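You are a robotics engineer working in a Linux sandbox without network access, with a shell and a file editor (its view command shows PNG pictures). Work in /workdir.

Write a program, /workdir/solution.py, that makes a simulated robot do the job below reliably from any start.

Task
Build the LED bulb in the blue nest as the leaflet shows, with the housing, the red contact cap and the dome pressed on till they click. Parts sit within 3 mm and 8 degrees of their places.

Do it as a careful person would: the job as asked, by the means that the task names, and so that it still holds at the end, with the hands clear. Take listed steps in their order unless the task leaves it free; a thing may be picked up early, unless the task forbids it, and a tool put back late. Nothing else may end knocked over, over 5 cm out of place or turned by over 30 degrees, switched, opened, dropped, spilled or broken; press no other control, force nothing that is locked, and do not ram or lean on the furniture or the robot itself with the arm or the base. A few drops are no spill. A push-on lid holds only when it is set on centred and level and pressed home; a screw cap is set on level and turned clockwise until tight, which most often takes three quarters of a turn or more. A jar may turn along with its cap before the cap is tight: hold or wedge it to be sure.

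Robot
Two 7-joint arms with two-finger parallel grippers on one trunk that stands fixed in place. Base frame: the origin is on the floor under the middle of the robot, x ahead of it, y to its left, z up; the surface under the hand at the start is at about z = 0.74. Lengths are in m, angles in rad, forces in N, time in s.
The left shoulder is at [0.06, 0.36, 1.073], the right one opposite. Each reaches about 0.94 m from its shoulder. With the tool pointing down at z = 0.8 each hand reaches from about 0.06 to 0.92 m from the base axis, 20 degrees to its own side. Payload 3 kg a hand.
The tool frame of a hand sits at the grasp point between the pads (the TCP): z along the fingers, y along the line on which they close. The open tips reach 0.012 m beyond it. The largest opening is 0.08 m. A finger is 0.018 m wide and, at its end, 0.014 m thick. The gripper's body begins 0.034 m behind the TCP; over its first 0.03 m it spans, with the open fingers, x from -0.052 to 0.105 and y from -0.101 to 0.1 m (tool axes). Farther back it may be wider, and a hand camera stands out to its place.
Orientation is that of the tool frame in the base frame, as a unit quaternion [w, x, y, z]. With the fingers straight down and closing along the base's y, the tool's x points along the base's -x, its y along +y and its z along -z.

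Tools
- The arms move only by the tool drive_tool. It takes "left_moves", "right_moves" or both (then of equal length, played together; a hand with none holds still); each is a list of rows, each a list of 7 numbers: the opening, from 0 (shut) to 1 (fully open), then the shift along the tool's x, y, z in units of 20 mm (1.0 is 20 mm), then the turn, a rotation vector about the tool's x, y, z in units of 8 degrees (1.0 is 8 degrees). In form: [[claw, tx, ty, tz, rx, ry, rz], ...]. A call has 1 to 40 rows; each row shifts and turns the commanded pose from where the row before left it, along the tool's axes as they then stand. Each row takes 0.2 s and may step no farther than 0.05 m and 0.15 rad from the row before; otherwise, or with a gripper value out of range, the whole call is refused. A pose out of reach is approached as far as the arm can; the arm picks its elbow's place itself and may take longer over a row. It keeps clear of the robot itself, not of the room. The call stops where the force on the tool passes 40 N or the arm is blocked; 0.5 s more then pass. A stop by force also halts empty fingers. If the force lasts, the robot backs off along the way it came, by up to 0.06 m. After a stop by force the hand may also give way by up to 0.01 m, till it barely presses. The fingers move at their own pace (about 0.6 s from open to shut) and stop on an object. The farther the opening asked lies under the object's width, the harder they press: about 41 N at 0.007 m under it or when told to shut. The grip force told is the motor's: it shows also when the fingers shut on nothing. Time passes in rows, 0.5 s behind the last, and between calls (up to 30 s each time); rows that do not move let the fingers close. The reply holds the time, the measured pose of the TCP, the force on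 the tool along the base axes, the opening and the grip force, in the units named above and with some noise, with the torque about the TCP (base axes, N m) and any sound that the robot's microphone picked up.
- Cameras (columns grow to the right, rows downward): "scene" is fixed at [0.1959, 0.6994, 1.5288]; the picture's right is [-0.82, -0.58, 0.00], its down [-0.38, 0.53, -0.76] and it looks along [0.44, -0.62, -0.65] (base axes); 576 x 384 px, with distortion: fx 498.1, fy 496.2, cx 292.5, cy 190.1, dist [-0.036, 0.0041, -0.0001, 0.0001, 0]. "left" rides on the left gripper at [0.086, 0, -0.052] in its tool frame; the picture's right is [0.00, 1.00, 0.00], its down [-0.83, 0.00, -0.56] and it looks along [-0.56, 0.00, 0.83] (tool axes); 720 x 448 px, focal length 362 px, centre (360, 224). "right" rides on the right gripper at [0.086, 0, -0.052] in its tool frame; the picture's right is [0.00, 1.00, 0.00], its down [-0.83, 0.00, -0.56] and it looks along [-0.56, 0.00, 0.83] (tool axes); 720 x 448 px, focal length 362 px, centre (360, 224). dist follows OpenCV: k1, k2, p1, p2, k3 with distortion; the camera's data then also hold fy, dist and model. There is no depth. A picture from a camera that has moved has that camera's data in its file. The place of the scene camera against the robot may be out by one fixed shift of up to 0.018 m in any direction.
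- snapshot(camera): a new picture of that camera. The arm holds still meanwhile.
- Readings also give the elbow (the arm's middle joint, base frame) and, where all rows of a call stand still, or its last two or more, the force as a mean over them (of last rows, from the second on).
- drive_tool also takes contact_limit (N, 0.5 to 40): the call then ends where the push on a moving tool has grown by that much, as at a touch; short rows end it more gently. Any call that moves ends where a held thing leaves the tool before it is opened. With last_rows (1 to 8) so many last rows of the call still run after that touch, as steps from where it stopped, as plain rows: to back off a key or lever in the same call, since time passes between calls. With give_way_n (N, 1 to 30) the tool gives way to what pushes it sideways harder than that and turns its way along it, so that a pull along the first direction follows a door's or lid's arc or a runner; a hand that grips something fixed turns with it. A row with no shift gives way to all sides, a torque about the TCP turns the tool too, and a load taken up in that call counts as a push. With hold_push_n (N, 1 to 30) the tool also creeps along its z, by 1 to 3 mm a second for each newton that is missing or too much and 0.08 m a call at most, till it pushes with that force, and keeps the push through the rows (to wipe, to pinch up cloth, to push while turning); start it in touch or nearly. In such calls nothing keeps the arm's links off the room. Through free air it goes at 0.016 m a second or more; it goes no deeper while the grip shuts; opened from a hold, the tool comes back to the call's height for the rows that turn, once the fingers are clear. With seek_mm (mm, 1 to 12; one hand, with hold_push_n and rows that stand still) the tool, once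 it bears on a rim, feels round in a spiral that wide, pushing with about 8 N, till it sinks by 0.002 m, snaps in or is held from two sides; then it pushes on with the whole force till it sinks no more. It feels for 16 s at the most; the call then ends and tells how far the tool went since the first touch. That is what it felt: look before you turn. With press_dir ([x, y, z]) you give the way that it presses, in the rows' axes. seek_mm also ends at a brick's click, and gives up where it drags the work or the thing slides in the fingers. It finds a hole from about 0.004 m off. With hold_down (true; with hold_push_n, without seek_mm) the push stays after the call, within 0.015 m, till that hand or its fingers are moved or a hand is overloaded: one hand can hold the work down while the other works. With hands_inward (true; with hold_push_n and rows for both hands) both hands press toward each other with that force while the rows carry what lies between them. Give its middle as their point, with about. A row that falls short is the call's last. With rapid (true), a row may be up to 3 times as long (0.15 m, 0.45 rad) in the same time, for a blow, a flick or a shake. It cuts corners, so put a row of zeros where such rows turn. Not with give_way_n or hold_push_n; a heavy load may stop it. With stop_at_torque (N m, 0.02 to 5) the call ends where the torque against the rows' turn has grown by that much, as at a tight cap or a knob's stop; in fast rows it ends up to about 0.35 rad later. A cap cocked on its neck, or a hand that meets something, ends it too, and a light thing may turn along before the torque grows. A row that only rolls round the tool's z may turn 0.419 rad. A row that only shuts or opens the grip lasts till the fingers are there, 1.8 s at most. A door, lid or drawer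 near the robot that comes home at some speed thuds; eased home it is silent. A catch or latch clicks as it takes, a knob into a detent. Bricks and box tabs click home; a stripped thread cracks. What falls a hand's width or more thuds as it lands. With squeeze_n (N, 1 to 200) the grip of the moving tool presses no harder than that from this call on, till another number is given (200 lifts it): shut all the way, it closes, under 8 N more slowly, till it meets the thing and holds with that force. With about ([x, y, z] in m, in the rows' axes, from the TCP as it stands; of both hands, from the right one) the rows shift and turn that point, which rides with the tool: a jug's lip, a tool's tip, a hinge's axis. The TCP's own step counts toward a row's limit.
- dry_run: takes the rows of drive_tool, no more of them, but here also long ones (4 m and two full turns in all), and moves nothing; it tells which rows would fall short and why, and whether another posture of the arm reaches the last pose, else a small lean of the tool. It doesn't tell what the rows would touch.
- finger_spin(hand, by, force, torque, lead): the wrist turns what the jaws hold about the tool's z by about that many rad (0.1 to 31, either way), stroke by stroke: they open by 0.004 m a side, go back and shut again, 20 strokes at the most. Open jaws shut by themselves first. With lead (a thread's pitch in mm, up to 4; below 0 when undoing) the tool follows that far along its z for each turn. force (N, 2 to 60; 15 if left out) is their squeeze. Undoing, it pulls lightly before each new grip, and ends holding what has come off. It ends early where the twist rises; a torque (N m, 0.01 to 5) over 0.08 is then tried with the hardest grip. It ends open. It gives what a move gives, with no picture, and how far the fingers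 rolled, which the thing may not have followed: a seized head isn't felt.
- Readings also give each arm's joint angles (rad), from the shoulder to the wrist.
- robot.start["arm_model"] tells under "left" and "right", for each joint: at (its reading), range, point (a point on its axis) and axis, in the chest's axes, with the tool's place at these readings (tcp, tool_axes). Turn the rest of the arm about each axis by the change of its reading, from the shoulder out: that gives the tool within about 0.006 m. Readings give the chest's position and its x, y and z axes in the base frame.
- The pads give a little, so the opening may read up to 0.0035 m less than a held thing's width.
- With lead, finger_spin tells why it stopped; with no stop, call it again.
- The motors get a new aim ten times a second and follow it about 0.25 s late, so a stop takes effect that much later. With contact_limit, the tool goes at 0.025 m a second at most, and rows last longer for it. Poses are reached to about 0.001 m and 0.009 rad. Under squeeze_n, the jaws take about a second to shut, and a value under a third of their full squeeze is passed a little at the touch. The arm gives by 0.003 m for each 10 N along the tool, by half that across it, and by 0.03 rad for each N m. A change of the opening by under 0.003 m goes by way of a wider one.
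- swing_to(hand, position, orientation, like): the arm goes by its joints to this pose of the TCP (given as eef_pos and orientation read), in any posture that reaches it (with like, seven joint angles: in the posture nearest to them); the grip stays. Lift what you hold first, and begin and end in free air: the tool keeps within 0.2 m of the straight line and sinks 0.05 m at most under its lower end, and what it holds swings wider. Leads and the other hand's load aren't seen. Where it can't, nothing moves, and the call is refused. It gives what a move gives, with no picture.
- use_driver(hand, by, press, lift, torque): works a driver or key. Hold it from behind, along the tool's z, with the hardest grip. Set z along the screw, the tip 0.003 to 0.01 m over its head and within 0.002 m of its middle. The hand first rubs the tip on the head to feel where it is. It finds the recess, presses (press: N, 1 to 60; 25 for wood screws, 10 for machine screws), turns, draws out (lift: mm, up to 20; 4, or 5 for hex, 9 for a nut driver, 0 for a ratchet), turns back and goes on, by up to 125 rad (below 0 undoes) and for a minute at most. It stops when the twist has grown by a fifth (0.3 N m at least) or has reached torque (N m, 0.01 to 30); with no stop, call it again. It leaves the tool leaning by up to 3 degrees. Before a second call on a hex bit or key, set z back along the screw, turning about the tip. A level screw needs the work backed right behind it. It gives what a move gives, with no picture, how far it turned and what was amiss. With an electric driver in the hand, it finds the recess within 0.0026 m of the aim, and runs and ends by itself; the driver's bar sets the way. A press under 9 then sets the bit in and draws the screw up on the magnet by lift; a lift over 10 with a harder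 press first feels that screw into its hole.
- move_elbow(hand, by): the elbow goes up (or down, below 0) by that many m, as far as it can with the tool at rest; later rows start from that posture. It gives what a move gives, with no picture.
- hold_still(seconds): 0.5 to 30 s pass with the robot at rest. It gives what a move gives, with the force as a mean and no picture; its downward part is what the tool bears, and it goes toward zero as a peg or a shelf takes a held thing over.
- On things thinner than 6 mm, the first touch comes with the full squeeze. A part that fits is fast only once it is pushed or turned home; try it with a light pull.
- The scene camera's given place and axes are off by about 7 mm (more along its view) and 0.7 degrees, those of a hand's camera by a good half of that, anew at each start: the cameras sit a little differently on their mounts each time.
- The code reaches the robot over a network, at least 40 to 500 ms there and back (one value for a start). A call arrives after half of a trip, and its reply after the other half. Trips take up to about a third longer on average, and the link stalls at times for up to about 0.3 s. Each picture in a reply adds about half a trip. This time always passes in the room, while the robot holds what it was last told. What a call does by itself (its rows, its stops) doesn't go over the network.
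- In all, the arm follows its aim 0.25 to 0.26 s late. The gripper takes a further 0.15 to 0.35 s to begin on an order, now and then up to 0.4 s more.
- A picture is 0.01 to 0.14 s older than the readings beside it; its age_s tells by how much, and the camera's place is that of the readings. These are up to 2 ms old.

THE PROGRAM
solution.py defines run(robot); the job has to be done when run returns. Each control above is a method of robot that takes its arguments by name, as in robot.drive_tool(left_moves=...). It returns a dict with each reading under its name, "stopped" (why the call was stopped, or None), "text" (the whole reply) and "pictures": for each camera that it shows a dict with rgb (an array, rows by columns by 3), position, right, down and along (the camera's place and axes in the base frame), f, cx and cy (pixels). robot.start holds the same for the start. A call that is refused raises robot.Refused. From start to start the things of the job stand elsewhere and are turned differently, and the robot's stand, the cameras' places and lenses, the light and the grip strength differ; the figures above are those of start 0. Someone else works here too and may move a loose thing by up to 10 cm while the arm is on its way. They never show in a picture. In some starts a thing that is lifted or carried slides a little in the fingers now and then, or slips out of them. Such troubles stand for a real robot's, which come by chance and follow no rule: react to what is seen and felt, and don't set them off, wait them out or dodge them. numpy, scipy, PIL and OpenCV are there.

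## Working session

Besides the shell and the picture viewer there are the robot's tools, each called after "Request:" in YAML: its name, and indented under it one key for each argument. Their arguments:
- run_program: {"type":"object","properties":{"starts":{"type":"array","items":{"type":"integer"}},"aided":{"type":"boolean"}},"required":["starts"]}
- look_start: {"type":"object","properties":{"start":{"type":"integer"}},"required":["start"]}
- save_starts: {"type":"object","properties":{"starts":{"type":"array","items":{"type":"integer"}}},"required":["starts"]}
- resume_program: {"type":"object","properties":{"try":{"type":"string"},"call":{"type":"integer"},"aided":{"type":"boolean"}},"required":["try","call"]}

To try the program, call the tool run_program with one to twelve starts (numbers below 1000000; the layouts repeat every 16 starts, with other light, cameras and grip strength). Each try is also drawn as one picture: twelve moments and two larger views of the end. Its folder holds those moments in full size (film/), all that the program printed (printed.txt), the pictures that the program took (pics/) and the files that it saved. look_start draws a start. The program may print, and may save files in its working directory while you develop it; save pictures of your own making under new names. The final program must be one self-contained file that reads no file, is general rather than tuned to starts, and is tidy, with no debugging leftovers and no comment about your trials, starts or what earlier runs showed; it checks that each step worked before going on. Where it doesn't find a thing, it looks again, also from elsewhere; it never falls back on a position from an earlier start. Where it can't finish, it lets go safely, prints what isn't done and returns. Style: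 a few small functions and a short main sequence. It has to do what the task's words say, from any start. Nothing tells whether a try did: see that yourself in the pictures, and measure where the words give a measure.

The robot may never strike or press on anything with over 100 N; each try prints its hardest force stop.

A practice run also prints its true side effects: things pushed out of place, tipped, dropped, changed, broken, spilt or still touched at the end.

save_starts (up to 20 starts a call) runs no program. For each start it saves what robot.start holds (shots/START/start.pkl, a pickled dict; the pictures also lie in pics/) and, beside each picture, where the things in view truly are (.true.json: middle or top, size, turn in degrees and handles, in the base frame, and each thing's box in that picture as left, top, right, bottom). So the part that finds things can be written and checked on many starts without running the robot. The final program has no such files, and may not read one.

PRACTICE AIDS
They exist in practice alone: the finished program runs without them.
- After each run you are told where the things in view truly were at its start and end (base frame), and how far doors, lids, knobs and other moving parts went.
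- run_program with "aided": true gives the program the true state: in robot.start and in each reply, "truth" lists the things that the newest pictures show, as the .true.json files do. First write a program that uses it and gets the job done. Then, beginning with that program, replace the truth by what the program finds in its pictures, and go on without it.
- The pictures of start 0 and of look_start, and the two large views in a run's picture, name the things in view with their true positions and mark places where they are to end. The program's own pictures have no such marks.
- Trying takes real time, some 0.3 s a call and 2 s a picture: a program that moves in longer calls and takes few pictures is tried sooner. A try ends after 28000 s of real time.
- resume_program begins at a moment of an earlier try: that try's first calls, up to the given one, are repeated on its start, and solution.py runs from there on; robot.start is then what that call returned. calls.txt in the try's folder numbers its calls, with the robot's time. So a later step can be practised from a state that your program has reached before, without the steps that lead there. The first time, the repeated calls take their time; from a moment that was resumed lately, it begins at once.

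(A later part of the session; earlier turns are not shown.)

```bash
cd /workdir && ls && wc -l src/*.py && cat src/a_base.py
```

```text
dev
pics
runs
shots
solution.py
src
start0
tmp
  524 src/a_base.py
  126 src/b_floor.py
  329 src/c_bench.py
  979 total
"""Builds the LED bulb in the blue nest, in the leaflet's order.

The nest and all parts are bodies of revolution. They are located by fitting their outlines to the
edges in the hand cameras' pictures, after both cameras have been calibrated on the nest. Poses are
4 x 4 matrices; a part's frame has its origin at its foot and z along its axis.
"""
from collections import namedtuple
from functools import cached_property, lru_cache

import cv2
import numpy as np
from numpy.linalg import inv, norm
from scipy.spatial.transform import Rotation

MM, DEG = 1e-3, np.pi / 180
UP = np.array([0.0, 0.0, 1.0])
TABLE = 0.74
SHOULDER = np.array([0.06, 0.36, 1.073])


class Trouble(Exception):
    """An attempt did not work out."""


# ---------------------------------------------------------------------------------------- frames

def shift(x=0.0, y=0.0, z=0.0):
    pose = np.eye(4)
    pose[:3, 3] = x, y, z
    return pose


def turn(x=0.0, y=0.0, z=0.0):
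    pose = np.eye(4)
    pose[:3, :3] = Rotation.from_rotvec([x, y, z]).as_matrix()
    return pose


def apply(pose, points):
    return np.asarray(points) @ pose[:3, :3].T + pose[:3, 3]


def rotation_vector(start, end):
    """The turn from start to end, in start's axes."""
    return Rotation.from_matrix(start[:3, :3].T @ end[:3, :3]).as_rotvec()


def between(start, end, share):
    pose = start @ turn(*rotation_vector(start, end) * share)
    pose[:3, 3] += (end[:3, 3] - start[:3, 3]) * share
    return pose


def standing(point, axis=UP):
    """The frame at point whose z is axis and whose y is level."""
    return shift(*point) @ turn(z=np.arctan2(axis[1], axis[0])) @ turn(y=np.arccos(np.clip(axis[2], -1, 1)))


def tilt(pose):
    return np.arccos(np.clip(pose[2, 2], -1, 1))


def grid(*axes):
    return np.stack(np.meshgrid(*axes, indexing="ij"), -1).reshape(-1, len(axes))


DOWN = turn(y=np.pi)
CAMERA_MOUNT = shift(0.086, 0, -0.052) @ turn(y=-34 * DEG) @ turn(z=90 * DEG)


# ----------------------------------------------------------------------------------------- parts

class Part:
    """A body of revolution; lengths are given in mm.

    profile: (radius, height) corners, counter-clockwise; a third entry marks a visible crease.
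    seat: height of its foot over the table in the finished bulb.
    mouth: height of its foot over the table when it first meets the part it goes on.
    width: diameter where it is held.
    holds: pairs of the height at which the pads bear and how far the fingertips go past that; the best first.
    goes_on, lines_up_with: the parts on whose axes it is entered and brought home.
    """

    def __init__(self, name, profile, seat=0, mouth=0, width=0, holds=(), goes_on=None, lines_up_with=None,
                 clicks=False):
        self.name, self.goes_on, self.lines_up_with, self.clicks = name, goes_on, lines_up_with, clicks
        self.profile = np.array([corner[:2] for corner in profile]) * MM
        self.creases = np.array([len(corner) > 2 for corner in profile])
        self.seat, self.mouth, self.width, self.holds = seat * MM, mouth * MM, width * MM, np.array(holds) * MM
        self.radius, self.height = self.profile.max(0)
        self.middle = UP * self.height / 2

    @cached_property
    def surface(self):
        """Points all over the part."""
        ends = zip(self.profile, np.roll(self.profile, -1, 0))
        rings = np.vstack([np.linspace(a, b, 1 + int(norm(b - a) / 0.005), endpoint=False) for a, b in ends])
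        return np.vstack([ring_points(r, z, circle(max(r, MM), 0.004)) for r, z in rings])


def circle(radius, spacing):
    """Angles that divide a circle into arcs about that long."""
    return np.linspace(0, 2 * np.pi, 2 * int(np.pi * radius / spacing + 1), endpoint=False)


def ring_points(r, z, angle):
    return np.stack(np.broadcast_arrays(r * np.cos(angle), r * np.sin(angle), z), -1)


C = "crease"
NEST = Part("nest", [(0, 10), (24, 10, C), (24, 30, C), (23, 31, C), (15, 31, C), (13.5, 29.5, C), (13.5, 21),
                     (5, 14), (0, 14)])
SHELL = Part("screw shell", [(0, 0), (4.5, 0), (4.9, 2.3), (12, 7.2), (13.1, 9.7), (13, 22.6), (13.1, 26, C),
                             (11.7, 26, C), (11.7, 9), (0, 9)],
             14, 24, 26, [(22.5, 4), (24.5, 2.5)], NEST, NEST)
HOUSING = Part("housing", [(0, 0), (10.4, 0), (11.5, 1.3), (11.5, 9), (13.5, 9), (14.4, 14.3), (17.2, 21.2),
                           (21.9, 27.6), (26.6, 34.2), (26.6, 42.2, C), (24.9, 42.2), (24.9, 47), (24.3, 48.2),
                           (22.9, 48.2, C), (22.9, 42.2), (19, 42.2, C), (9.5, 18), (9.5, 2), (0, 2)],
               31, 40, 53, [(38, 9), (38, 4)], SHELL, NEST, clicks=True)
DRIVER = Part("driver", [(0, 0), (8, 0), (9.2, 1.5), (9.2, 22.4, C), (4.2, 22.4), (4.2, 66.2), (2.9, 68),
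                         (0, 68)],
              33, 52, 8.4, [(58, 9), (58, 2.5)], HOUSING, HOUSING)
SINK = Part("heat sink", [(4.7, 0, C), (21.2, 0), (22, 0.9, C), (22.1, 13, C), (7, 13, C), (7, 15.6), (5.8, 17), (4.7, 17, C)],
            73, 101, 44, [(10.5, 3), (12, 2.5)], DRIVER, HOUSING)
BOARD = Part("diode board", [(7.3, 0, C), (21, 0), (21, 1.6, C), (10, 1.6, C), (10, 8.9, C), (7.3, 8.9, C)],
             86, 90, 20, [(6, 3), (7.5, 2.5)], SINK, SINK)
CAP = Part("contact cap", [(0, 7), (4.3, 7), (4.3, 1), (5.3, 0, C), (9, 0, C), (9, 10, C), (8, 11, C), (0, 11)],
           95, 101, 18, [(5.5, 4), (7.5, 2.5)], BOARD, BOARD, clicks=True)
DOME = Part("dome", [(0, 39.5), (18, 32), (25.2, 14), (25.2, 0, C), (26.8, 0, C), (27.4, 7)]
            + [(27.6 * np.cos(a), 14.3 + 27.4 * np.sin(a)) for a in np.linspace(0, np.pi / 2, 9)],
            73, 79, 55, [(14.3, 12.5), (14.3, 5)], HOUSING, NEST, clicks=True)
STEPS = (SHELL, HOUSING, DRIVER, SINK, BOARD, CAP, DOME)


@lru_cache(None)
def section(part, stack):
    """Where the part, and the stack that it sits in, is solid: cells of 0.1 mm by height (+ 0.1 m) and radius."""
    solid = np.zeros((2400, 300), np.uint8)
    for other in {part, *stack}:
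        corners = (other.profile + [0, other.seat - part.seat + 0.1]) * 1e4
        cv2.fillPoly(solid, [corners.round().astype(np.int32)], 1)
    return cv2.erode(solid, np.ones((3, 3), np.uint8), borderValue=1) > 0


@lru_cache(4096)
def outline_from(part, stack, distance, elevation, spacing):
    """Points and tangents of the creases and silhouettes that show from an eye in the part's x-z plane."""
    eye = np.array([distance * np.cos(elevation), 0, distance * np.sin(elevation) + part.height / 2])
    sides = np.roll(part.profile, -1, 0) - part.profile
    points, tangents = [], []
    for (r, z), crease, before, (dr, dz) in zip(part.profile, part.creases, np.roll(sides, 1, 0), sides):
        if r > MM:
            angle = circle(r, spacing)
            out, above = eye[0] * np.cos(angle) - r, eye[2] - z
            brow = (out * dz - above * dr) * (out * before[1] - above * before[0]) < 0
            angle = angle[crease | (brow & (before[0] * dz > before[1] * dr))]
            points.append(ring_points(r, z, angle))
            tangents.append(ring_points(1, 0, angle + np.pi / 2))
        grazing = dz * r + dr * (eye[2] - z)
        if dz > 0 and abs(grazing) < dz * eye[0]:
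            count = round(np.hypot(dr, dz) / spacing)
            along = (np.arange(count) + 0.5) / max(count, 1)
            for angle in np.arccos(grazing / (dz * eye[0])) * np.array([1, -1]):
                points.append(ring_points(r + along * dr, z + along * dz, angle))
                tangents.append(ring_points(dr + 0 * along, dz, angle) / np.hypot(dr, dz))
    points, tangents = np.vstack(points), np.vstack(tangents)
    sight = (eye - points) / norm(eye - points, axis=1)[:, None]
    rays = points[:, None] + sight[:, None] * np.arange(0.7 * MM, 0.07, 0.6 * MM)[:, None]
    rows = np.clip((rays[..., 2] + 0.1) * 1e4 + 0.5, 0, 2399).astype(int)
    columns = np.clip(np.hypot(rays[..., 0], rays[..., 1]) * 1e4 + 0.5, 0, 299).astype(int)
    shows = ~section(part, stack)[rows, columns].any(1)
    return points[shows], tangents[shows]


def outline(part, eye, stack=(), spacing=1.2 * MM):
    """The same for an eye anywhere in the part's frame; wide spacings take rounder viewpoints."""
    x, y, z = eye - part.middle
    step = spacing / MM * 1.2 * DEG
    distance = 1.25 ** round(np.log(norm([x, y, z])) / np.log(1.25))
    elevation = round(np.arctan2(z, np.hypot(x, y)) / step) * step
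    points, tangents = outline_from(part, stack, distance, elevation, spacing)
    heading = turn(z=np.arctan2(y, x))
    return apply(heading, points), apply(heading, tangents)


# ------------------------------------------------------------------------------------------ hand

def hand_boxes(opening, closing_to=None):
    """The hand as boxes in the tool frame: rows of x from, x to, |y| from, |y| to, z from, z to."""
    outer = opening / 2
    inner = outer if closing_to is None else closing_to / 2
    return np.array([(-0.009, 0.009, inner, outer + 0.014, -0.008, 0.012),            # fingertips
                     (-0.0105, 0.0105, inner + 0.007, outer + 0.020, -0.017, -0.008),  # fingers
                     (-0.0105, 0.0105, inner + 0.012, outer + 0.027, -0.036, -0.017),
                     (-0.026, 0.026, -1, 0.102, -0.10, -0.030),                        # body
                     (-0.054, 0.0, -1, 0.020, -0.10, -0.046),
                     (0.0, 0.120, -1, 0.020, -0.10, -0.040),                           # camera
                     (-0.070, 0.070, -1, 0.100, -0.16, -0.100)])                       # wrist


@lru_cache(None)
def hand_points(opening):
    """Points all over the front and back of the hand's boxes."""
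    half = np.vstack([grid(*(np.linspace(a, b, 2 + int((b - a) / 0.02)) for a, b in ((x0, x1), (max(y0, 0), y1))), z)
                      for x0, x1, y0, y1, *z in hand_boxes(opening)])
    return np.vstack([half, half * [1, -1, 1]])


def clearance(tool, points, boxes):
    """The least sideways room, up to 6 mm, between the points and the hand as it comes in along its z."""
    x, y, z = apply(inv(tool), points).T
    x0, x1, y0, y1, _, front = boxes.T[..., None]
    gaps = np.max([x0 - x, x - x1, y0 - abs(y), abs(y) - y1], axis=0)
    return gaps[z < front + 0.6 * MM].min(initial=6 * MM)


class Arm:
    """One arm with its gripper and camera.

    aim is the pose that would bring the tool to where it was last sent; load is the part in the
    fingers and held its pose in the tool frame.
    """

    def __init__(self, robot, side):
        self.robot, self.side = robot, side
        self.sign = 1 if side == "left" else -1
        self.shoulder = SHOULDER * [1, self.sign, 1]
        self.parking = shift(0.42, 0.40 * self.sign, 1.02) @ DOWN
        self.mount = CAMERA_MOUNT
        self.read(robot.start)
        self.aim, self.claw, self.clicked, self.load, self.held = self.pose, 1.0, False, None, None

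    def read(self, reply):
        w, x, y, z = reply[f"{self.side}_orientation"]
        self.pose = shift(*reply[f"{self.side}_eef_pos"]) @ turn(*Rotation.from_quat([x, y, z, w]).as_rotvec())
        self.opening = reply[f"{self.side}_grip_width"]

    def bearing(self, point):
        return np.arctan2(*(point - self.shoulder)[1::-1])

    def strain(self, tool):
        """How awkward a tool pose is for this arm: about 0 when easy, infinite when out of reach."""
        x, y, z = apply(inv(tool), self.shoulder)
        stretch = np.hypot(np.hypot(x, y) - 0.088, z + 0.207)
        twist, across = abs(np.arctan2(y, x)), max(0, -self.sign * tool[1, 3])
        return np.inf if stretch > 0.712 else twist ** 2 + 100 * max(0, stretch - 0.67) + 20 * across

    def rows(self, path, sweep=0.14):
        """Rows for a path of (pose, longest step) legs."""
        rows, here = [], self.aim
        for goal, step in path:
            rotation = rotation_vector(here, goal)
            count = int(max(norm(goal[:3, 3] - here[:3, 3]) / step, norm(rotation) / sweep)) + 1
            for i in range(count):
                move = between(here, goal, i / count)[:3, :3].T @ (goal[:3, 3] - here[:3, 3]) / count
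                rows.append([self.claw, *(move / 0.02).tolist(), *(rotation / count / (8 * DEG)).tolist()])
            here = goal
        return rows

    def reaches(self, *poses):
        rows = self.rows([(pose, 0.2) for pose in poses], sweep=0.5)
        return "every row is in reach" in self.robot.dry_run(**{f"{self.side}_moves": rows[:40]})["text"]

    def follow(self, *path, **options):
        """Drives along the path; tells whether it got through without a stop."""
        rows, stopped = self.rows(path), None
        while rows and not stopped:
            reply = self.robot.drive_tool(**{f"{self.side}_moves": rows[:40]}, **options)
            rows, stopped = rows[40:], reply["stopped"]
            self.read(reply)
            self.clicked |= any(line.startswith("heard") and ("snap" in line or "click" in line)
                                for line in reply["text"].splitlines())
        goal = path[-1][0]
        arrived = not stopped and norm((self.pose - goal)[:3, 3]) < 0.006 and norm(rotation_vector(self.pose, goal)) < 0.04
        self.aim = between(goal, self.pose, 0.5) if arrived else self.pose
        if self.load and self.opening < self.load.width - 0.005:
            part, self.load = self.load, None
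            raise Trouble(f"the {part.name} has slipped out of the fingers")
        return arrived

    def steer(self, goal):
        """Feels its way to a pose close by, till the tool stands on it to within the joints' resolution."""
        for _ in range(3):
            if not self.follow((goal, 4 * MM), contact_limit=5) or norm((self.pose - goal)[:2, 3]) < 0.6 * MM:
                break

    def set_opening(self, width):
        self.claw = float(np.clip(width / 0.08, 0, 1))
        self.read(self.robot.drive_tool(**{f"{self.side}_moves": [[self.claw, 0, 0, 0, 0, 0, 0]]}))

    def let_go(self, width):
        """Opens that far and backs off till the fingers are clear of the load."""
        depth = 0.012 - apply(self.held, self.load.surface)[:, 2].min()
        self.load = None
        self.set_opening(width)
        self.follow((self.aim @ shift(z=-depth - 0.005), 0.005))

    def look(self):
        self.read(self.robot.hold_still(seconds=0.5))
        return View(self, self.robot.snapshot(camera=self.side)["pictures"][self.side])


# -------------------------------------------------------------------------------------- pictures

class View:
    """A hand camera's picture and where it was taken."""

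    def __init__(self, arm, picture):
        self.arm, self.tool, self.opening = arm, arm.pose, arm.opening
        self.image = cv2.GaussianBlur(picture["rgb"].astype(np.float32), (0, 0), 0.7)
        self.focal, self.centre = picture["f"], np.array([picture["cx"], picture["cy"]]) - 0.5

    @property
    def camera(self):
        return self.tool @ self.arm.mount

    def project(self, points):
        """Pixels of points that are given in the camera's frame."""
        return points[..., :2] / np.maximum(points[..., 2:], 0.01) * self.focal + self.centre

    def pixels(self, points):
        return self.project(apply(inv(self.camera), points))

    def cells(self, pixels):
        """Rows and columns of pixels; those outside the picture land on its rim."""
        return tuple(np.clip(pixels[..., 1 - i] + 0.5, 0, self.image.shape[i] - 1).astype(int) for i in (0, 1))

    def sample(self, layer, points):
        """A layer's values at these points, and whether the points are in sight."""
        cells = self.cells(self.pixels(points))
        return layer[cells], self.unblocked[cells]

    @cached_property
    def unblocked(self):
        """The pixels that lie off the picture's rim and well clear of the fingers."""
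        free = np.zeros(self.image.shape[:2], np.uint8)
        free[3:-3, 3:-3] = 1
        for box in hand_boxes(self.opening)[:3] + np.array([-1, 1, -1, 1, -1, 1]) * 0.005:
            for side in (1, -1):
                corners = apply(inv(self.arm.mount), grid(box[:2], side * box[2:4], box[4:]))
                cv2.fillConvexPoly(free, cv2.convexHull(self.project(corners).astype(np.int32)), 0)
        return free > 0

    @cached_property
    def colours(self):
        r, g, b = np.moveaxis(self.image, 2, 0)
        return {"mat": (r < 0.74 * g) & (b < g), "blue": (b > 1.15 * g) & (b > 1.25 * r + 3)}

    @cached_property
    def evidence(self):
        """Per edge direction and pixel: above 0 near such an edge, below 0 elsewhere."""
        gx, gy = (cv2.Sobel(self.image, -1, *order) / 8 for order in ((1, 0), (0, 1)))
        tensor = (gx * gx - gy * gy + 2j * gx * gy).sum(2)
        size, angle = np.sqrt(abs(tensor)), np.angle(tensor) / 2
        v, u = np.indices(size.shape, np.float32)
        ahead, behind = (cv2.remap(size, u + s * np.cos(angle), v + s * np.sin(angle), cv2.INTER_LINEAR)
                         for s in (1, -1))
        edge = edge_weight(size) * (size >= np.maximum(ahead, behind))
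        slack = 1.3 * MM * self.focal / (self.camera[2, 3] - TABLE)
        disc = cv2.getStructuringElement(cv2.MORPH_ELLIPSE, (2 * round(slack) + 1,) * 2)
        layers = []
        for direction in np.arange(8) * np.pi / 8:
            layer = (edge * np.clip(3 * np.cos(2 * (angle - direction)) - 1.6, 0, 1)).astype(np.float32)
            layers.append((cv2.GaussianBlur(cv2.dilate(layer, disc), (0, 0), 0.6 * slack) - 0.3) * self.unblocked)
        return (np.array(layers) * 127).astype(np.int8)

    def votes(self, part, pose, shifts, stack):
        """The evidence for the part at this pose, after each of the shifts."""
        placed = inv(self.camera) @ pose
        points, _, normals = self.outline(part, placed, stack, 2.5 * MM)
        moved = apply(placed, points) + (shifts @ self.camera[:3, :3])[:, None]
        directions = np.round(np.arctan2(normals[:, 1], normals[:, 0]) * 8 / np.pi).astype(int) % 8
        return self.evidence[(directions, *self.cells(self.project(moved)))].sum(1)

    def outline(self, part, placed, stack=(), spacing=1.2 * MM):
        """Points of a part's outline that the fingers don't hide, with their pixels and the normals there.

        placed is the part's pose in the camera's frame.
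        """
        points, tangents = outline(part, inv(placed)[:3, 3], stack, spacing)
        pixels = self.project(apply(placed, points))
        along = self.project(apply(placed, points + 1e-4 * tangents)) - pixels
        normals = along[:, ::-1] * [-1, 1] / (norm(along, axis=1)[:, None] + 1e-12)
        keep = (pixels > 4).all(1) & (pixels < np.array(self.image.shape[1::-1]) - 5).all(1)
        keep &= ~self.behind_fingers(apply(self.arm.mount @ placed, points))
        return points[keep], pixels[keep], normals[keep]

    def behind_fingers(self, points):
        """For points in the tool frame."""
        eye = self.arm.mount[:3, 3]
        mirror = np.where(points[:, 1:2] < 0, [1, -1, 1], 1)
        boxes = hand_boxes(self.opening)[:3, None] + np.array([-1, 1, -1, 1, -1, 1]) * MM
        eye, sight = eye * mirror, (points - eye) * mirror + 1e-12
        low, high = (boxes[..., 0::2] - eye) / sight, (boxes[..., 1::2] - eye) / sight
        enter, leave = np.minimum(low, high).max(2), np.maximum(low, high).min(2)
        return ((enter < leave) & (enter < 1)).any(0)

    def nearest_edges(self, pixels, normals, reach):
        """How far along each normal an edge of that direction lies, and how clear it is (0 to 1)."""
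        offsets = np.arange(-reach - 1, reach + 1.01, 0.25)
        line = pixels[:, None] + offsets[:, None] * normals[:, None]
        along = normals[:, None, ::-1] * [1, -1]
        strips = [cv2.remap(self.image, (line + side * along).astype(np.float32), None, cv2.INTER_CUBIC)
                  for side in (-1, 0, 1)]
        middle = sum(strips) / 3
        across = norm(middle[:, 4:] - middle[:, :-4], axis=2)
        slant = norm(strips[2] - strips[0], axis=2)[:, 3:-3] / 2
        before, here, after = across[:, :-2], across[:, 1:-1], across[:, 2:]
        offsets = offsets[3:-3]
        peaks = (here >= before) & (here > after) & (slant < 0.5 * here)
        merit = peaks * np.sqrt(here) * np.exp(-(offsets / reach) ** 2)
        best = np.arange(len(pixels)), merit.argmax(1)
        bend = np.minimum(before[best] - 2 * here[best] + after[best], -1e-6)
        fine = np.clip((before[best] - after[best]) / bend / 8, -0.25, 0.25)
        return offsets[best[1]] + fine, edge_weight(here[best]) * peaks[best]


def edge_weight(contrast):
    return np.clip((contrast - 3) / 7, 0, 1)


# --------------------------------------------------------------------------------------- fitting

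def least_squares(residuals, x, spread, scale, rounds=2):
    """Robust Gauss-Newton steps from x; spread tells how far from 0 each unknown may be expected."""
    for _ in range(rounds):
        error = residuals(x)
        slopes = np.array([(residuals(x + 1e-6 * unit) - error) / 1e-6 for unit in np.eye(len(x))])
        weights = 1 / (1 + (error / scale) ** 2)
        prior = 4 / np.square(spread)
        x = x - np.linalg.solve(slopes * weights @ slopes.T + np.diag(prior), slopes @ (weights * error) + prior * x)
    return x


def fit_edges(part, views, placed, x, spread, reaches, stack=()):
    """Adjusts x till the part, at placed(x, view) in each camera's frame, lies on the pictures' edges.

    reaches tells, round by round, how far from the outline (in m) edges are looked for.
    """
    for reach in reaches:
        matches = []
        for view in views:
            pose = placed(x, view)
            points, pixels, normals = view.outline(part, pose, stack)
            if len(points):
                span = max(1.5, reach * view.focal / norm(pose[:3, 3]))
                offsets, weights = view.nearest_edges(pixels, normals, span)
                matches.append((view, points, normals, (pixels * normals).sum(1) + offsets, weights, span))
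        if matches:
            scale = np.concatenate([np.full(len(m[1]), m[5] / 3) for m in matches])
            x = least_squares(lambda x: np.concatenate(
                [weights * ((view.project(apply(placed(x, view), points)) * normals).sum(1) - target)
                 for view, points, normals, target, weights, _ in matches]), x, spread, scale)
    return x


def refine(part, pose, views, stack=(), spread=(0.02, 0.02, 0.02, 0.5, 0.5), restarts=3):
    """The pose near the given one that fits the pictures best; nudged restarts get it off neighbouring edges."""
    middle = shift(*part.middle)

    def moved(x):
        return pose @ middle @ shift(*x[:3]) @ turn(*x[3:]) @ inv(middle)

    def fit(x, reaches):
        x = fit_edges(part, views, lambda x, view: inv(view.camera) @ moved(x), x, spread, np.array(reaches) * MM, stack)
        return merit(part, moved(x), views, stack) - np.sum((x / spread) ** 2), x

    best, x = fit(np.zeros(5), (2.5, 2, 1.4, 0.9, 0.5))
    for _ in range(restarts):
        nudges = np.vstack([np.eye(5)[:3], -np.eye(5)[:3]]) * 1.8 * MM
        score, other = max((fit(x + nudge, (1.5, 1.2, 0.8, 0.5)) for nudge in nudges), key=lambda entry: entry[0])
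        if score < best + 2:
            break
        best, x = score, other
    return moved(x)


def support(part, pose, views, stack=()):
    """For each point of the part's outlines in these views: how well an edge bears it out (0 to 1)."""
    borne = [np.zeros(0)]
    for view in views:
        points, pixels, normals = view.outline(part, inv(view.camera) @ pose, stack)
        if len(points):
            offsets, weights = view.nearest_edges(pixels, normals, 1.5)
            borne.append(weights * np.exp(-(offsets / 1.2) ** 4))
    return np.concatenate(borne)


def merit(part, pose, views, stack=()):
    return (support(part, pose, views, stack) - 0.45).sum()


def match(part, pose, views, stack=()):
    """The share of the outline that the pictures bear out."""
    borne = support(part, pose, views, stack)
    return borne.sum() / max(len(borne), 30)


def search(part, views, spots, axes, stack=()):
    """The best pose of the part that has one of these axes, and its lowest point level with one of these spots."""
    _, tiles = np.unique(np.floor(spots[:, :2] / 0.045), axis=0, return_inverse=True)
    found = []
    for tile in range(tiles.max() + 1):
        near = spots[tiles == tile]
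        middle = near.mean(0)
        seeing = [view for view in views if view.sample(view.unblocked, near)[1].any()]
        for axis in axes:
            pose = shift(*middle) @ resting(part, axis)
            votes = sum((view.votes(part, pose, near - middle, stack) for view in seeing), np.zeros(len(near)))
            found.append((votes.max(), shift(*near[votes.argmax()] - middle) @ pose))
    poses = [refine(part, pose, views, stack, restarts=0) for _, pose in sorted(found, key=lambda entry: -entry[0])[:8]]
    return refine(part, max(poses, key=lambda pose: merit(part, pose, views, stack)), views, stack)


def resting(part, axis):
    """The pose with this axis that has the part's middle over the origin and its lowest point at height 0."""
    pose = standing([0, 0, 0], axis) @ shift(*-part.middle)
    return shift(z=-apply(pose, part.surface)[:, 2].min()) @ pose


def directions(step):
    """Unit vectors all round, about step apart."""
    return np.vstack([ring_points(np.sin(lean), np.cos(lean), circle(np.sin(lean), step))
                      for lean in np.arange(0, np.pi + 0.01, step)])
```

```bash
cd /workdir && cat src/b_floor.py
```

```text
# ----------------------------------------------------------------------------- map of the table

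CELL = 0.003
MAP_X, MAP_Y = np.arange(0.28, 1.16, CELL), np.arange(-0.70, 0.80, CELL)
CELLS = grid(MAP_X, MAP_Y)
BLOCKS = ((0.070, 0.100, 0.010), (0.070, 0.270, 0.010), (0.064, 0.210, 0.019))
SURVEY = ((0.46, 0.36), (0.70, 0.36), (0.70, 0.12), (0.46, 0.12))


def cells_under(points):
    return tuple(np.clip((points[:, i] - axis[0]) / CELL + 0.5, 0, len(axis) - 1).astype(int)
                 for i, axis in enumerate((MAP_X, MAP_Y)))


def colour_map(views, colour, height):
    """For each cell at that height over the table, the share of the views that show the colour there."""
    points = np.c_[CELLS, np.full(len(CELLS), TABLE + height)]
    shown, seen = np.array([view.sample(view.colours[colour], points) for view in views]).swapaxes(0, 1)
    share = np.where(seen.any(0), (shown & seen).sum(0) / np.maximum(seen.sum(0), 1), np.nan)
    return share.reshape(len(MAP_X), len(MAP_Y)).astype(np.float32)


def find_block(layer, depth, width, yaws, band=0.012):
    """The pose on the table of the rectangle with the most of the layer in it and the least around it."""
    half = int(np.hypot(depth, width) / 2 / CELL) + 6
    near = grid(*[np.arange(-half, half + 1) * CELL] * 2, [0])
    best = -np.inf, None
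    for yaw in yaws:
        beyond = (abs(apply(turn(z=-yaw), near)[:, :2]) - [depth / 2, width / 2]).max(1)
        inside, around = np.clip(0.5 - beyond / CELL, 0, 1), np.clip(0.5 + (band - beyond) / CELL, 0, 1)
        kernel = inside / inside.sum() - (around - inside) / (around - inside).sum()
        score = cv2.filter2D(layer, -1, kernel.reshape(2 * half + 1, -1), borderType=cv2.BORDER_CONSTANT)
        if score.max() > best[0]:
            best = score.max(), shift(*CELLS[score.argmax()], TABLE) @ turn(z=yaw)
    return best


def find_nest(views):
    """The nest's rough pose: the blue block that both arms can reach."""
    reachable = np.hypot(CELLS[:, 0], abs(CELLS[:, 1]) + SHOULDER[1]) < 1.05
    blue = np.nan_to_num(colour_map(views, "blue", 0.02)) * reachable.reshape(len(MAP_X), -1)
    score, nest = find_block(blue, 0.043, 0.043, [0])
    if score < 0.3:
        raise Trouble("the nest is not in sight")
    return nest


def calibrate(arm, views, nest):
    """Fits the camera's mount and the nest's place to views of the nest; returns the nest's pose."""
    def placed(x, view):
        return inv(view.tool @ CAMERA_MOUNT @ shift(*x[:3]) @ turn(*x[3:6])) @ shift(*x[6:]) @ nest

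    spots, middle, seen = apply(nest, grid(*[np.arange(-0.021, 0.022, 0.002)] * 2, [0])), UP * 0.025, {}
    for view in views:
        if view.sample(view.unblocked, apply(nest, NEST.surface))[1].mean() > 0.4:
            pose = search(NEST, [view], spots, [UP])
            if match(NEST, pose, [view]) > 0.6:
                seen[view] = view.pixels(apply(pose, middle))
    if len(seen) < 3:
        raise Trouble("the nest is not in sight")
    spread = np.array([0.005] * 3 + [0.008] * 3 + [0.02, 0.02, 0.0005])
    x = least_squares(lambda x: np.concatenate([view.project(apply(placed(x, view), middle)) - pixel
                                                for view, pixel in seen.items()]), np.zeros(9), spread, 4, rounds=5)
    x = fit_edges(NEST, seen, placed, x, spread, np.array([2, 1.5, 1, 0.7, 0.5, 0.5]) * MM)
    arm.mount = CAMERA_MOUNT @ shift(*x[:3]) @ turn(*x[3:6])
    return shift(*x[6:]) @ nest


def viewing(point, yaw, pitch, distance):
    """The tool pose whose camera faces the point; pitch leans the view towards the horizontal."""
    return shift(*point) @ turn(z=yaw) @ turn(y=-pitch) @ DOWN @ shift(-0.086, 0, 0.052) @ shift(
        *-distance * CAMERA_MOUNT[:3, 2])


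def grow(cells, by):
    return cv2.dilate(cells.astype(np.uint8), np.ones((2 * round(by / CELL) + 1,) * 2, np.uint8)) > 0


def covered_cells(views):
    """The cells of the mat that small or flat things cover, and those that bulky things cover."""
    mat = colour_map(views, "mat", 0) > 0.4
    _, patches, sizes, _ = cv2.connectedComponentsWithStats((~grow(~mat, 0.009)).astype(np.uint8))
    hull = cv2.convexHull(cv2.findNonZero(np.uint8(patches == 1 + sizes[1:, cv2.CC_STAT_AREA].argmax())))
    covered = np.maximum.accumulate(cv2.fillConvexPoly(np.zeros(mat.shape, np.uint8), hull, 1) > 0) & ~mat
    bulky = grow(~grow(~covered, 0.051), 0.054)
    return covered & ~bulky, bulky


def bulky_points(views, bulky):
    """Points on top of the bulky things: cards lean back from their front edge, the blue crate has upright walls."""
    behind = np.zeros(bulky.shape)
    for row in range(1, len(behind)):
        behind[row] = (behind[row - 1] + CELL) * bulky[row]
    heights = np.clip(0.015 + 1.9 * behind, 0.11 * grow(colour_map(views, "blue", 0.04) > 0.5, 0.02), 0.28)
    return np.c_[CELLS, TABLE + heights.ravel()][(bulky & (np.indices(bulky.shape) % 3 == 0).all(0)).ravel()]


def block_heights(views, nest, covered):
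    """The height over the table, cell by cell, of the nest's plate and the two parts holders."""
    heights = np.zeros(covered.shape)
    near_nest = norm(CELLS - nest[:2, 3], axis=1).reshape(covered.shape) < 0.075
    for (depth, width, height), where in zip(BLOCKS, (near_nest, True, True)):
        layer = np.nan_to_num(1 - colour_map(views, "mat", height)) * (grow(covered, 0.021) & (heights == 0) & where)
        score, pose = find_block(layer, depth, width, np.arange(-90, 90, 3) * DEG)
        offsets = abs((CELLS - pose[:2, 3]) @ pose[:2, :2]) - [depth / 2, width / 2]
        heights[(offsets < MM).all(1).reshape(covered.shape) & (score > 0.4)] = height
    return heights


def find_parts(parts, views, covered, heights):
    """The poses of these parts: first those that stand upright, then those that lean or lie on the mat or a block."""
    levels = np.c_[CELLS, TABLE + heights.ravel()]
    free = grow(covered, CELL).ravel() & (norm(abs(CELLS) - SHOULDER[:2], axis=1) < 0.9)
    low, found = heights.ravel() == 0, {}
    for axes, cells, lifts in (([UP], low, [0]), ([UP], ~low, [0, 0.005]),
                               (directions(18 * DEG), low, [0]), (directions(22.5 * DEG), ~low, [0])):
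        for part in parts:
            spots = (levels[cells & free, None] + np.outer(lifts, UP)).reshape(-1, 3)
            if part not in found and len(spots):
                pose = search(part, views, spots, axes)
                if match(part, pose, views) > 0.6:
                    found[part] = pose
                    free &= norm(CELLS - apply(pose, part.middle)[:2], axis=1) > part.radius + 0.003
    return found
```

```bash
cd /workdir && cat src/c_bench.py
```

```text
# ----------------------------------------------------------------------------------------- bench

class Bench:
    """The two arms and what is known of the things on the table."""

    def __init__(self, robot):
        self.arms = Arm(robot, "left"), Arm(robot, "right")
        self.fixtures = np.zeros((0, 3))
        self.loose, self.built = {}, {}

    def obstacles(self, without=None):
        poses = {**self.loose, **self.built}
        return np.vstack([self.fixtures, *(apply(poses[part], part.surface) for part in poses if part is not without)])

    def relief(self, without=None):
        """Cell by cell, the height of the highest thing within 15 mm."""
        points, heights = self.obstacles(without), np.full((len(MAP_X), len(MAP_Y)), TABLE)
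        np.maximum.at(heights, cells_under(points), points[:, 2])
        return cv2.dilate(heights, np.ones((11, 11)))

    def clear_height(self, arm, tools):
        """The height of the tool at which hand and load pass over everything in all these poses."""
        relief, points = self.relief(arm.load), hand_points(round(arm.opening, 3))
        if arm.load:
            points = np.vstack([points, apply(arm.held, arm.load.surface)])
        moved = [(apply(tool, points), tool[2, 3]) for tool in tools]
        return 0.015 + max((relief[cells_under(spots)] - spots[:, 2]).max() + z for spots, z in moved)

    def move(self, arm, goal):
        """Takes the tool up, across and down to goal."""
        height = self.clear_height(arm, [between(arm.aim, goal, share) for share in np.linspace(0, 1, 50)])
        up, over = (shift(z=max(0, height - pose[2, 3])) @ pose for pose in (arm.aim, goal))
        if not arm.follow((up, 0.012), (over, 0.03 if arm.load else 0.048), (goal, 0.012)):
            raise Trouble(f"the {arm.side} hand does not get through")

    def park(self, but=None):
        for arm in self.arms:
            if arm is not but and norm((arm.pose - arm.parking)[:3, 3]) > 0.01:
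                self.move(arm, arm.parking)

    def travel(self, arm, goal):
        self.park(but=arm)
        self.move(arm, goal)

    def look_at(self, arm, point, side):
        """A close view of the point, from that angle to the side of the arm's bearing."""
        for distance in (0.16, 0.2, 0.25, 0.3):
            for share, pitch in ((1, 0), (1, 15 * DEG), (0.6, 25 * DEG), (0, 25 * DEG)):
                tool = viewing(point, arm.bearing(point) + side * share, pitch, distance)
                if arm.strain(tool) < 10 and tool[2, 3] > self.clear_height(arm, [tool]):
                    self.travel(arm, tool)
                    return arm.look()
        raise Trouble(f"the {arm.side} hand finds no place to look from")

    def survey_views(self, offset=0.0):
        """Pictures of the whole table by both hands."""
        views = []
        for arm in self.arms:
            for x, y in SURVEY:
                self.travel(arm, viewing((x - offset, (y + offset) * arm.sign, 1.10), 0, -20 * DEG, 0))
                views.append(arm.look())
        return views

    def calibrate(self, views):
        """Finds the nest and calibrates both cameras on it, with the nest in different parts of the picture."""
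        self.fixtures = bulky_points(views, covered_cells(views)[1])
        nest, found = find_nest(views), []
        for arm in self.arms[::-1]:
            own = [view for view in views if view.arm is arm]
            for yaw, pitch, back, aside in ((-45, 0, -0.03, -0.08), (0, 12, 0.08, 0), (45, 0, -0.03, 0.08)):
                heading = turn(z=arm.bearing(nest[:3, 3]) + yaw * DEG * arm.sign)
                tool = nest @ heading @ shift(-back, aside * arm.sign, 0.115) @ turn(y=-pitch * DEG) @ DOWN
                tool[2, 3] = max(tool[2, 3], self.clear_height(arm, [tool]))
                while arm.strain(tool) > 10:
                    tool = shift(*(arm.shoulder - tool[:3, 3]) * [0.02, 0.02, 0]) @ tool
                self.travel(arm, tool)
                own.append(arm.look())
            found.append(calibrate(arm, own, nest))
        self.built[NEST] = between(*found, 0.5)

    def survey(self, offset=0.0):
        """Maps the table and looks for all parts that are not yet built in."""
        views = self.survey_views(offset)
        if NEST not in self.built:
            self.calibrate(views)
        covered, bulky = covered_cells(views)
        heights = block_heights(views, self.built[NEST], covered)
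        self.fixtures = np.vstack([bulky_points(views, bulky), np.c_[CELLS, TABLE + heights.ravel()][heights.ravel() > 0]])
        covered &= norm(CELLS - self.built[NEST][:2, 3], axis=1).reshape(covered.shape) > NEST.radius + CELL
        self.loose = find_parts([part for part in STEPS if part not in self.built], views, covered, heights)


# ---------------------------------------------------------------------------------------- grasps

Grasp = namedtuple("Grasp", "cost arm tool opening over_nest")


def holds(part):
    """Ways to hold the part across its axis: a cost, the hand's lean from the axis, and the part's pose in the hand."""
    for rank, (height, depth) in enumerate(part.holds):
        for skew in np.arange(-130, 131, 10) * DEG:
            tool = shift(z=height) @ turn(y=skew) @ DOWN @ shift(z=depth - 0.012)
            if clearance(tool, part.surface, hand_boxes(part.width + 2 * MM)) > 0:
                yield 2 * rank + abs(skew) / (5 * DEG), skew, inv(tool)


def room(part, tool, points, opening):
    """The sideways room for gripping or letting go of the part with the hand there; -1 if it meets the table."""
    if apply(tool, hand_points(opening))[:, 2].min() < TABLE + 0.8 * MM:
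        return -1
    return clearance(tool, points[norm(points - tool[:3, 3], axis=1) < 0.2], hand_boxes(opening, part.width))


def plan_seating(bench, arm, part, held):
    """The cost of the best way to seat the part when it is held like that, and the tool's pose for it."""
    home, points = bench.built[NEST] @ shift(z=part.seat), bench.obstacles(part)
    tools = [home @ turn(z=arm.bearing(home[:3, 3]) + yaw * DEG) @ inv(held) for yaw in range(-120, 121, 30)]
    for tool in sorted(tools, key=arm.strain):
        if arm.strain(tool) < np.inf and room(part, tool, points, part.width + 0.008) > 2 * MM:
            return arm.strain(tool), tool
    return np.inf, None


def lean_left(skew):
    """How far from upright a part must be set down when the hand leans from its axis by skew."""
    return skew - np.clip(skew, -20 * DEG, 45 * DEG)


def plan_grasp(bench, part, pose):
    """The best grasp; its over_nest is None if the part has to be set down and gripped anew before it can go in."""
    frame, points, grasps = standing(pose[:3, 3], pose[:3, 2]), bench.obstacles(part), []
    for cost, skew, held in holds(part):
        tools = [frame @ turn(z=spin * DEG) @ inv(held) for spin in range(0, 360, 15)]
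        for arm in bench.arms:
            rooms = [(room(part, tool, points, part.width + 2 * gap), gap, tool) for tool in tools
                     if tool[2, 2] < -0.6 and arm.strain(tool) < 20 for gap in (0.008, 0.003)]
            rooms = [entry for entry in rooms if entry[0] > 1.5 * MM]
            if rooms:
                seating, over_nest = plan_seating(bench, arm, part, held)
                total = cost + seating if over_nest is not None else 50 + cost / 10 + abs(lean_left(skew)) / (5 * DEG)
                grasps += [Grasp(total + arm.strain(tool) + (0.014 - space - gap) / MM + 5 * abs(tool[2, 1]),
                                 arm, tool, part.width + 2 * gap, over_nest) for space, gap, tool in rooms]
    for grasp in sorted(grasps, key=lambda grasp: grasp.cost)[:40]:
        onward = [] if grasp.over_nest is None else [shift(z=0.04) @ grasp.over_nest, grasp.over_nest]
        if grasp.arm.reaches(grasp.tool @ shift(z=-0.05), grasp.tool, shift(z=0.08) @ grasp.tool, *onward):
            return grasp
    raise Trouble(f"there is no way to grip the {part.name}")


# ------------------------------------------------------------------------------ handling a part

def settled(part, pose, views):
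    """The pose fitted to the views; a part that seems to stand flat on the mat, a block or a peg is taken to do so."""
    pose = refine(part, pose, views)
    level = TABLE + min((0, 0.010, 0.015, 0.019), key=lambda level: abs(TABLE + level - pose[2, 3]))
    if tilt(pose) < 6 * DEG and abs(pose[2, 3] - level) < 2.5 * MM:
        flat = shift(*apply(pose, part.middle)[:2], level) @ turn(z=np.arctan2(pose[1, 0], pose[0, 0]))
        flat = refine(part, flat, views, spread=(0.02, 0.02, 1e-5, 1e-4, 1e-4))
        if match(part, flat, views) > match(part, pose, views) - 0.08:
            return flat
    return pose


def examine(bench, part):
    """Takes a close look at a loose part, from two sides if it is not upright; returns the views."""
    pose = bench.loose[part]
    middle = apply(pose, part.middle)
    arm, upright = bench.arms[int(middle[1] < 0)], tilt(pose) < 6 * DEG
    views = [bench.look_at(arm, middle, side * DEG * arm.sign) for side in ((40,) if upright else (-40, 40))]
    if not upright:
        near = np.arange(-0.004, 0.005, 0.002)
        spots = grid(near, near, [0]) + [*middle[:2], max(TABLE, apply(pose, part.surface)[:, 2].min() - MM)]
        pose = max(refine(part, pose, views), search(part, views, spots, directions(18 * DEG)),
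                   key=lambda pose: merit(part, pose, views))
    bench.loose[part] = confirmed(part, settled(part, pose, views), views)
    return views


def confirmed(part, pose, views):
    if min(match(part, pose, [view]) for view in views) < 0.5:
        raise Trouble(f"the {part.name} is not where it was seen")
    return pose


def pick(bench, part):
    """Grips the part; returns the arm that holds it."""
    views = examine(bench, part)
    pose = bench.loose[part]
    grasp = plan_grasp(bench, part, pose)
    arm, on_part = grasp.arm, inv(pose) @ grasp.tool
    depth = 0.012 - apply(inv(on_part), part.surface)[:, 2].min()
    arm.claw = grasp.opening / 0.08
    bench.travel(arm, grasp.tool @ shift(z=-max(0.03, depth + 0.012)))
    views.append(arm.look())
    pose = bench.loose[part] = confirmed(part, settled(part, pose, views), views)
    tool = pose @ on_part
    arm.follow((tool @ shift(z=-0.006), 0.004), contact_limit=4)
    arm.follow((tool, 0.002), contact_limit=4)
    if norm((arm.pose - tool)[:3, 3]) > 2.5 * MM:
        arm.follow((arm.aim @ shift(z=-depth), 0.005))
        raise Trouble(f"the fingers do not get round the {part.name}")
    arm.set_opening(0)
    held = inv(arm.pose) @ pose @ turn(z=np.arctan2(-on_part[0, 1], on_part[1, 1]))
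    arm.load, arm.held = part, shift(y=-apply(held, UP * part.holds[0, 0])[1]) @ held
    if not -0.004 < arm.opening - part.width < 0.002:
        arm.let_go(grasp.opening)
        raise Trouble(f"the {part.name} is not properly between the fingers")
    return arm


def check_hold(arm):
    """Looks at the load and notes where it now sits in the fingers."""
    part, views = arm.load, [arm.look()]
    firm = refine(part, arm.pose @ arm.held, views, spread=(1e-4, 1e-4, 1e-4, 0.001, 0.003), restarts=0)
    slid = refine(part, arm.pose @ arm.held, views, spread=(0.002, 1e-4, 0.005, 0.001, 0.2))
    pose = slid if match(part, slid, views) > match(part, firm, views) + 0.12 else firm
    arm.held = inv(arm.pose) @ pose


def set_down(bench, arm):
    """Stands the load on a free spot of the mat, as upright as the hand can."""
    part = arm.load
    free = cv2.distanceTransform(np.uint8(bench.relief(part) <= TABLE), cv2.DIST_L2, 3).ravel() * CELL
    wish = np.array([0.55, 0.25 * arm.sign])
    spot = CELLS[np.argmax(np.minimum(free, 0.1) - 0.15 * norm(CELLS - wish, axis=1) - (CELLS[:, 0] < 0.42))]
    skew = np.arctan2(arm.held[0, 2], -arm.held[2, 2])
    pose = turn(z=arm.bearing(np.r_[spot, 0])) @ turn(y=-lean_left(skew))
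    lowest = min(apply(pose, part.surface)[:, 2].min(),
                 apply(pose @ inv(arm.held), hand_points(part.width + 0.016))[:, 2].min())
    pose = shift(*spot, TABLE - lowest) @ pose
    bench.travel(arm, shift(z=0.012) @ pose @ inv(arm.held))
    arm.follow((shift(z=-MM) @ pose @ inv(arm.held), MM), contact_limit=3)
    bench.loose[part] = arm.pose @ arm.held
    arm.let_go(part.width + 0.016)


def on_axis(bench, part, height):
    """The point of a built-in part's axis at that height over the table."""
    foot, axis = bench.built[part][:3, 3], bench.built[part][:3, 2]
    return foot + axis * (TABLE + height - foot[2]) / axis[2]


def insert(bench, arm, tool):
    """Enters the load at the top of the stack and brings it home; tool gives the hand's heading."""
    part = arm.load
    heading = turn(z=np.arctan2(-tool[0, 1], tool[1, 1]))
    mouth, home = on_axis(bench, part.goes_on, part.mouth), on_axis(bench, part.lines_up_with, part.seat)
    above = max(other.seat + other.height for other in bench.built) + 0.008 - part.mouth

    def holding(point, rise):
        return shift(*point + UP * rise) @ heading @ inv(arm.held)

    def gap():
        return (arm.pose @ arm.held)[2, 3] - home[2]

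    bench.travel(arm, holding(mouth, above))
    for _ in range(3):
        check_hold(arm)
        arm.clicked = False
        arm.steer(holding(mouth, 2.5 * MM))
        arm.follow((holding(mouth, -3 * MM), MM), (holding(home, 0), 1.2 * MM), (holding(home, -4 * MM), MM),
                   contact_limit=6)
        for force in (12, 20):
            if part.clicks and not arm.clicked and gap() < part.mouth - part.seat - 2.5 * MM:
                arm.follow((holding(home, -0.012), MM), contact_limit=force)
        if arm.clicked if part.clicks else gap() < 2 * MM:
            arm.let_go(part.width + 0.008)
            return
        arm.follow((shift(z=TABLE + part.mouth + above - home[2] - gap()) @ arm.aim, 0.004))
    raise Trouble(f"the {part.name} does not go in")


def check_stack(bench, arm, part):
    """Looks at the nest from two sides and notes whether the part sits in its place there, or loose on top."""
    nest, stack = bench.built[NEST], tuple(bench.built)
    views = [bench.look_at(arm, apply(nest, UP * (part.seat + part.height)), side * DEG) for side in (-40, 40)]
    near = np.arange(-0.004, 0.005, 0.002)
    spots = apply(nest, grid(near, near, np.arange(part.seat, part.mouth + 0.003, 0.002)))
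    pose = search(part, views, spots, [UP], stack)
    bench.loose.pop(part, None)
    if match(part, pose, views, stack) > 0.5:
        error = apply(inv(nest) @ pose, part.middle) - part.middle - UP * part.seat
        in_place = norm(error[:2]) < 3 * MM and abs(error[2]) < 1.5 * MM and tilt(pose) < 6 * DEG
        (bench.built if in_place else bench.loose)[part] = pose
    if part in bench.built and HOUSING in stack:
        bench.built[HOUSING] = refine(HOUSING, bench.built[HOUSING], views, (*stack, part),
                                      spread=(0.001, 0.001, 0.0003, 0.02, 0.02))


def fit(bench, part):
    """One attempt at a step: pick the part, build it in and check it; or stand it up for a better grip."""
    arm = pick(bench, part)
    _, tool = plan_seating(bench, arm, part, arm.held)
    if tool is None:
        set_down(bench, arm)
        del bench.loose[part]
    else:
        insert(bench, arm, tool)
        check_stack(bench, arm, part)


def build_in(bench, part):
    """Tries till the part sits in its place, looking for it anew after each mishap; tells whether it does."""
    for attempt in range(7):
        try:
            if part not in bench.loose:
                bench.survey(offset=0.03 * (attempt % 3))
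            if part in bench.loose:
                fit(bench, part)
        except Trouble as trouble:
            print(f"Trying again: {trouble}.")
            for arm in bench.arms:
                if arm.load:
                    set_down(bench, arm)
            bench.loose.pop(part, None)
        if part in bench.built:
            return True
    return False


def run(robot):
    bench = Bench(robot)
    for part in STEPS:
        if not build_in(bench, part):
            print("Not done: " + ", ".join(step.name for step in STEPS if step not in bench.built) + " not built in.")
            break
    bench.park()
```

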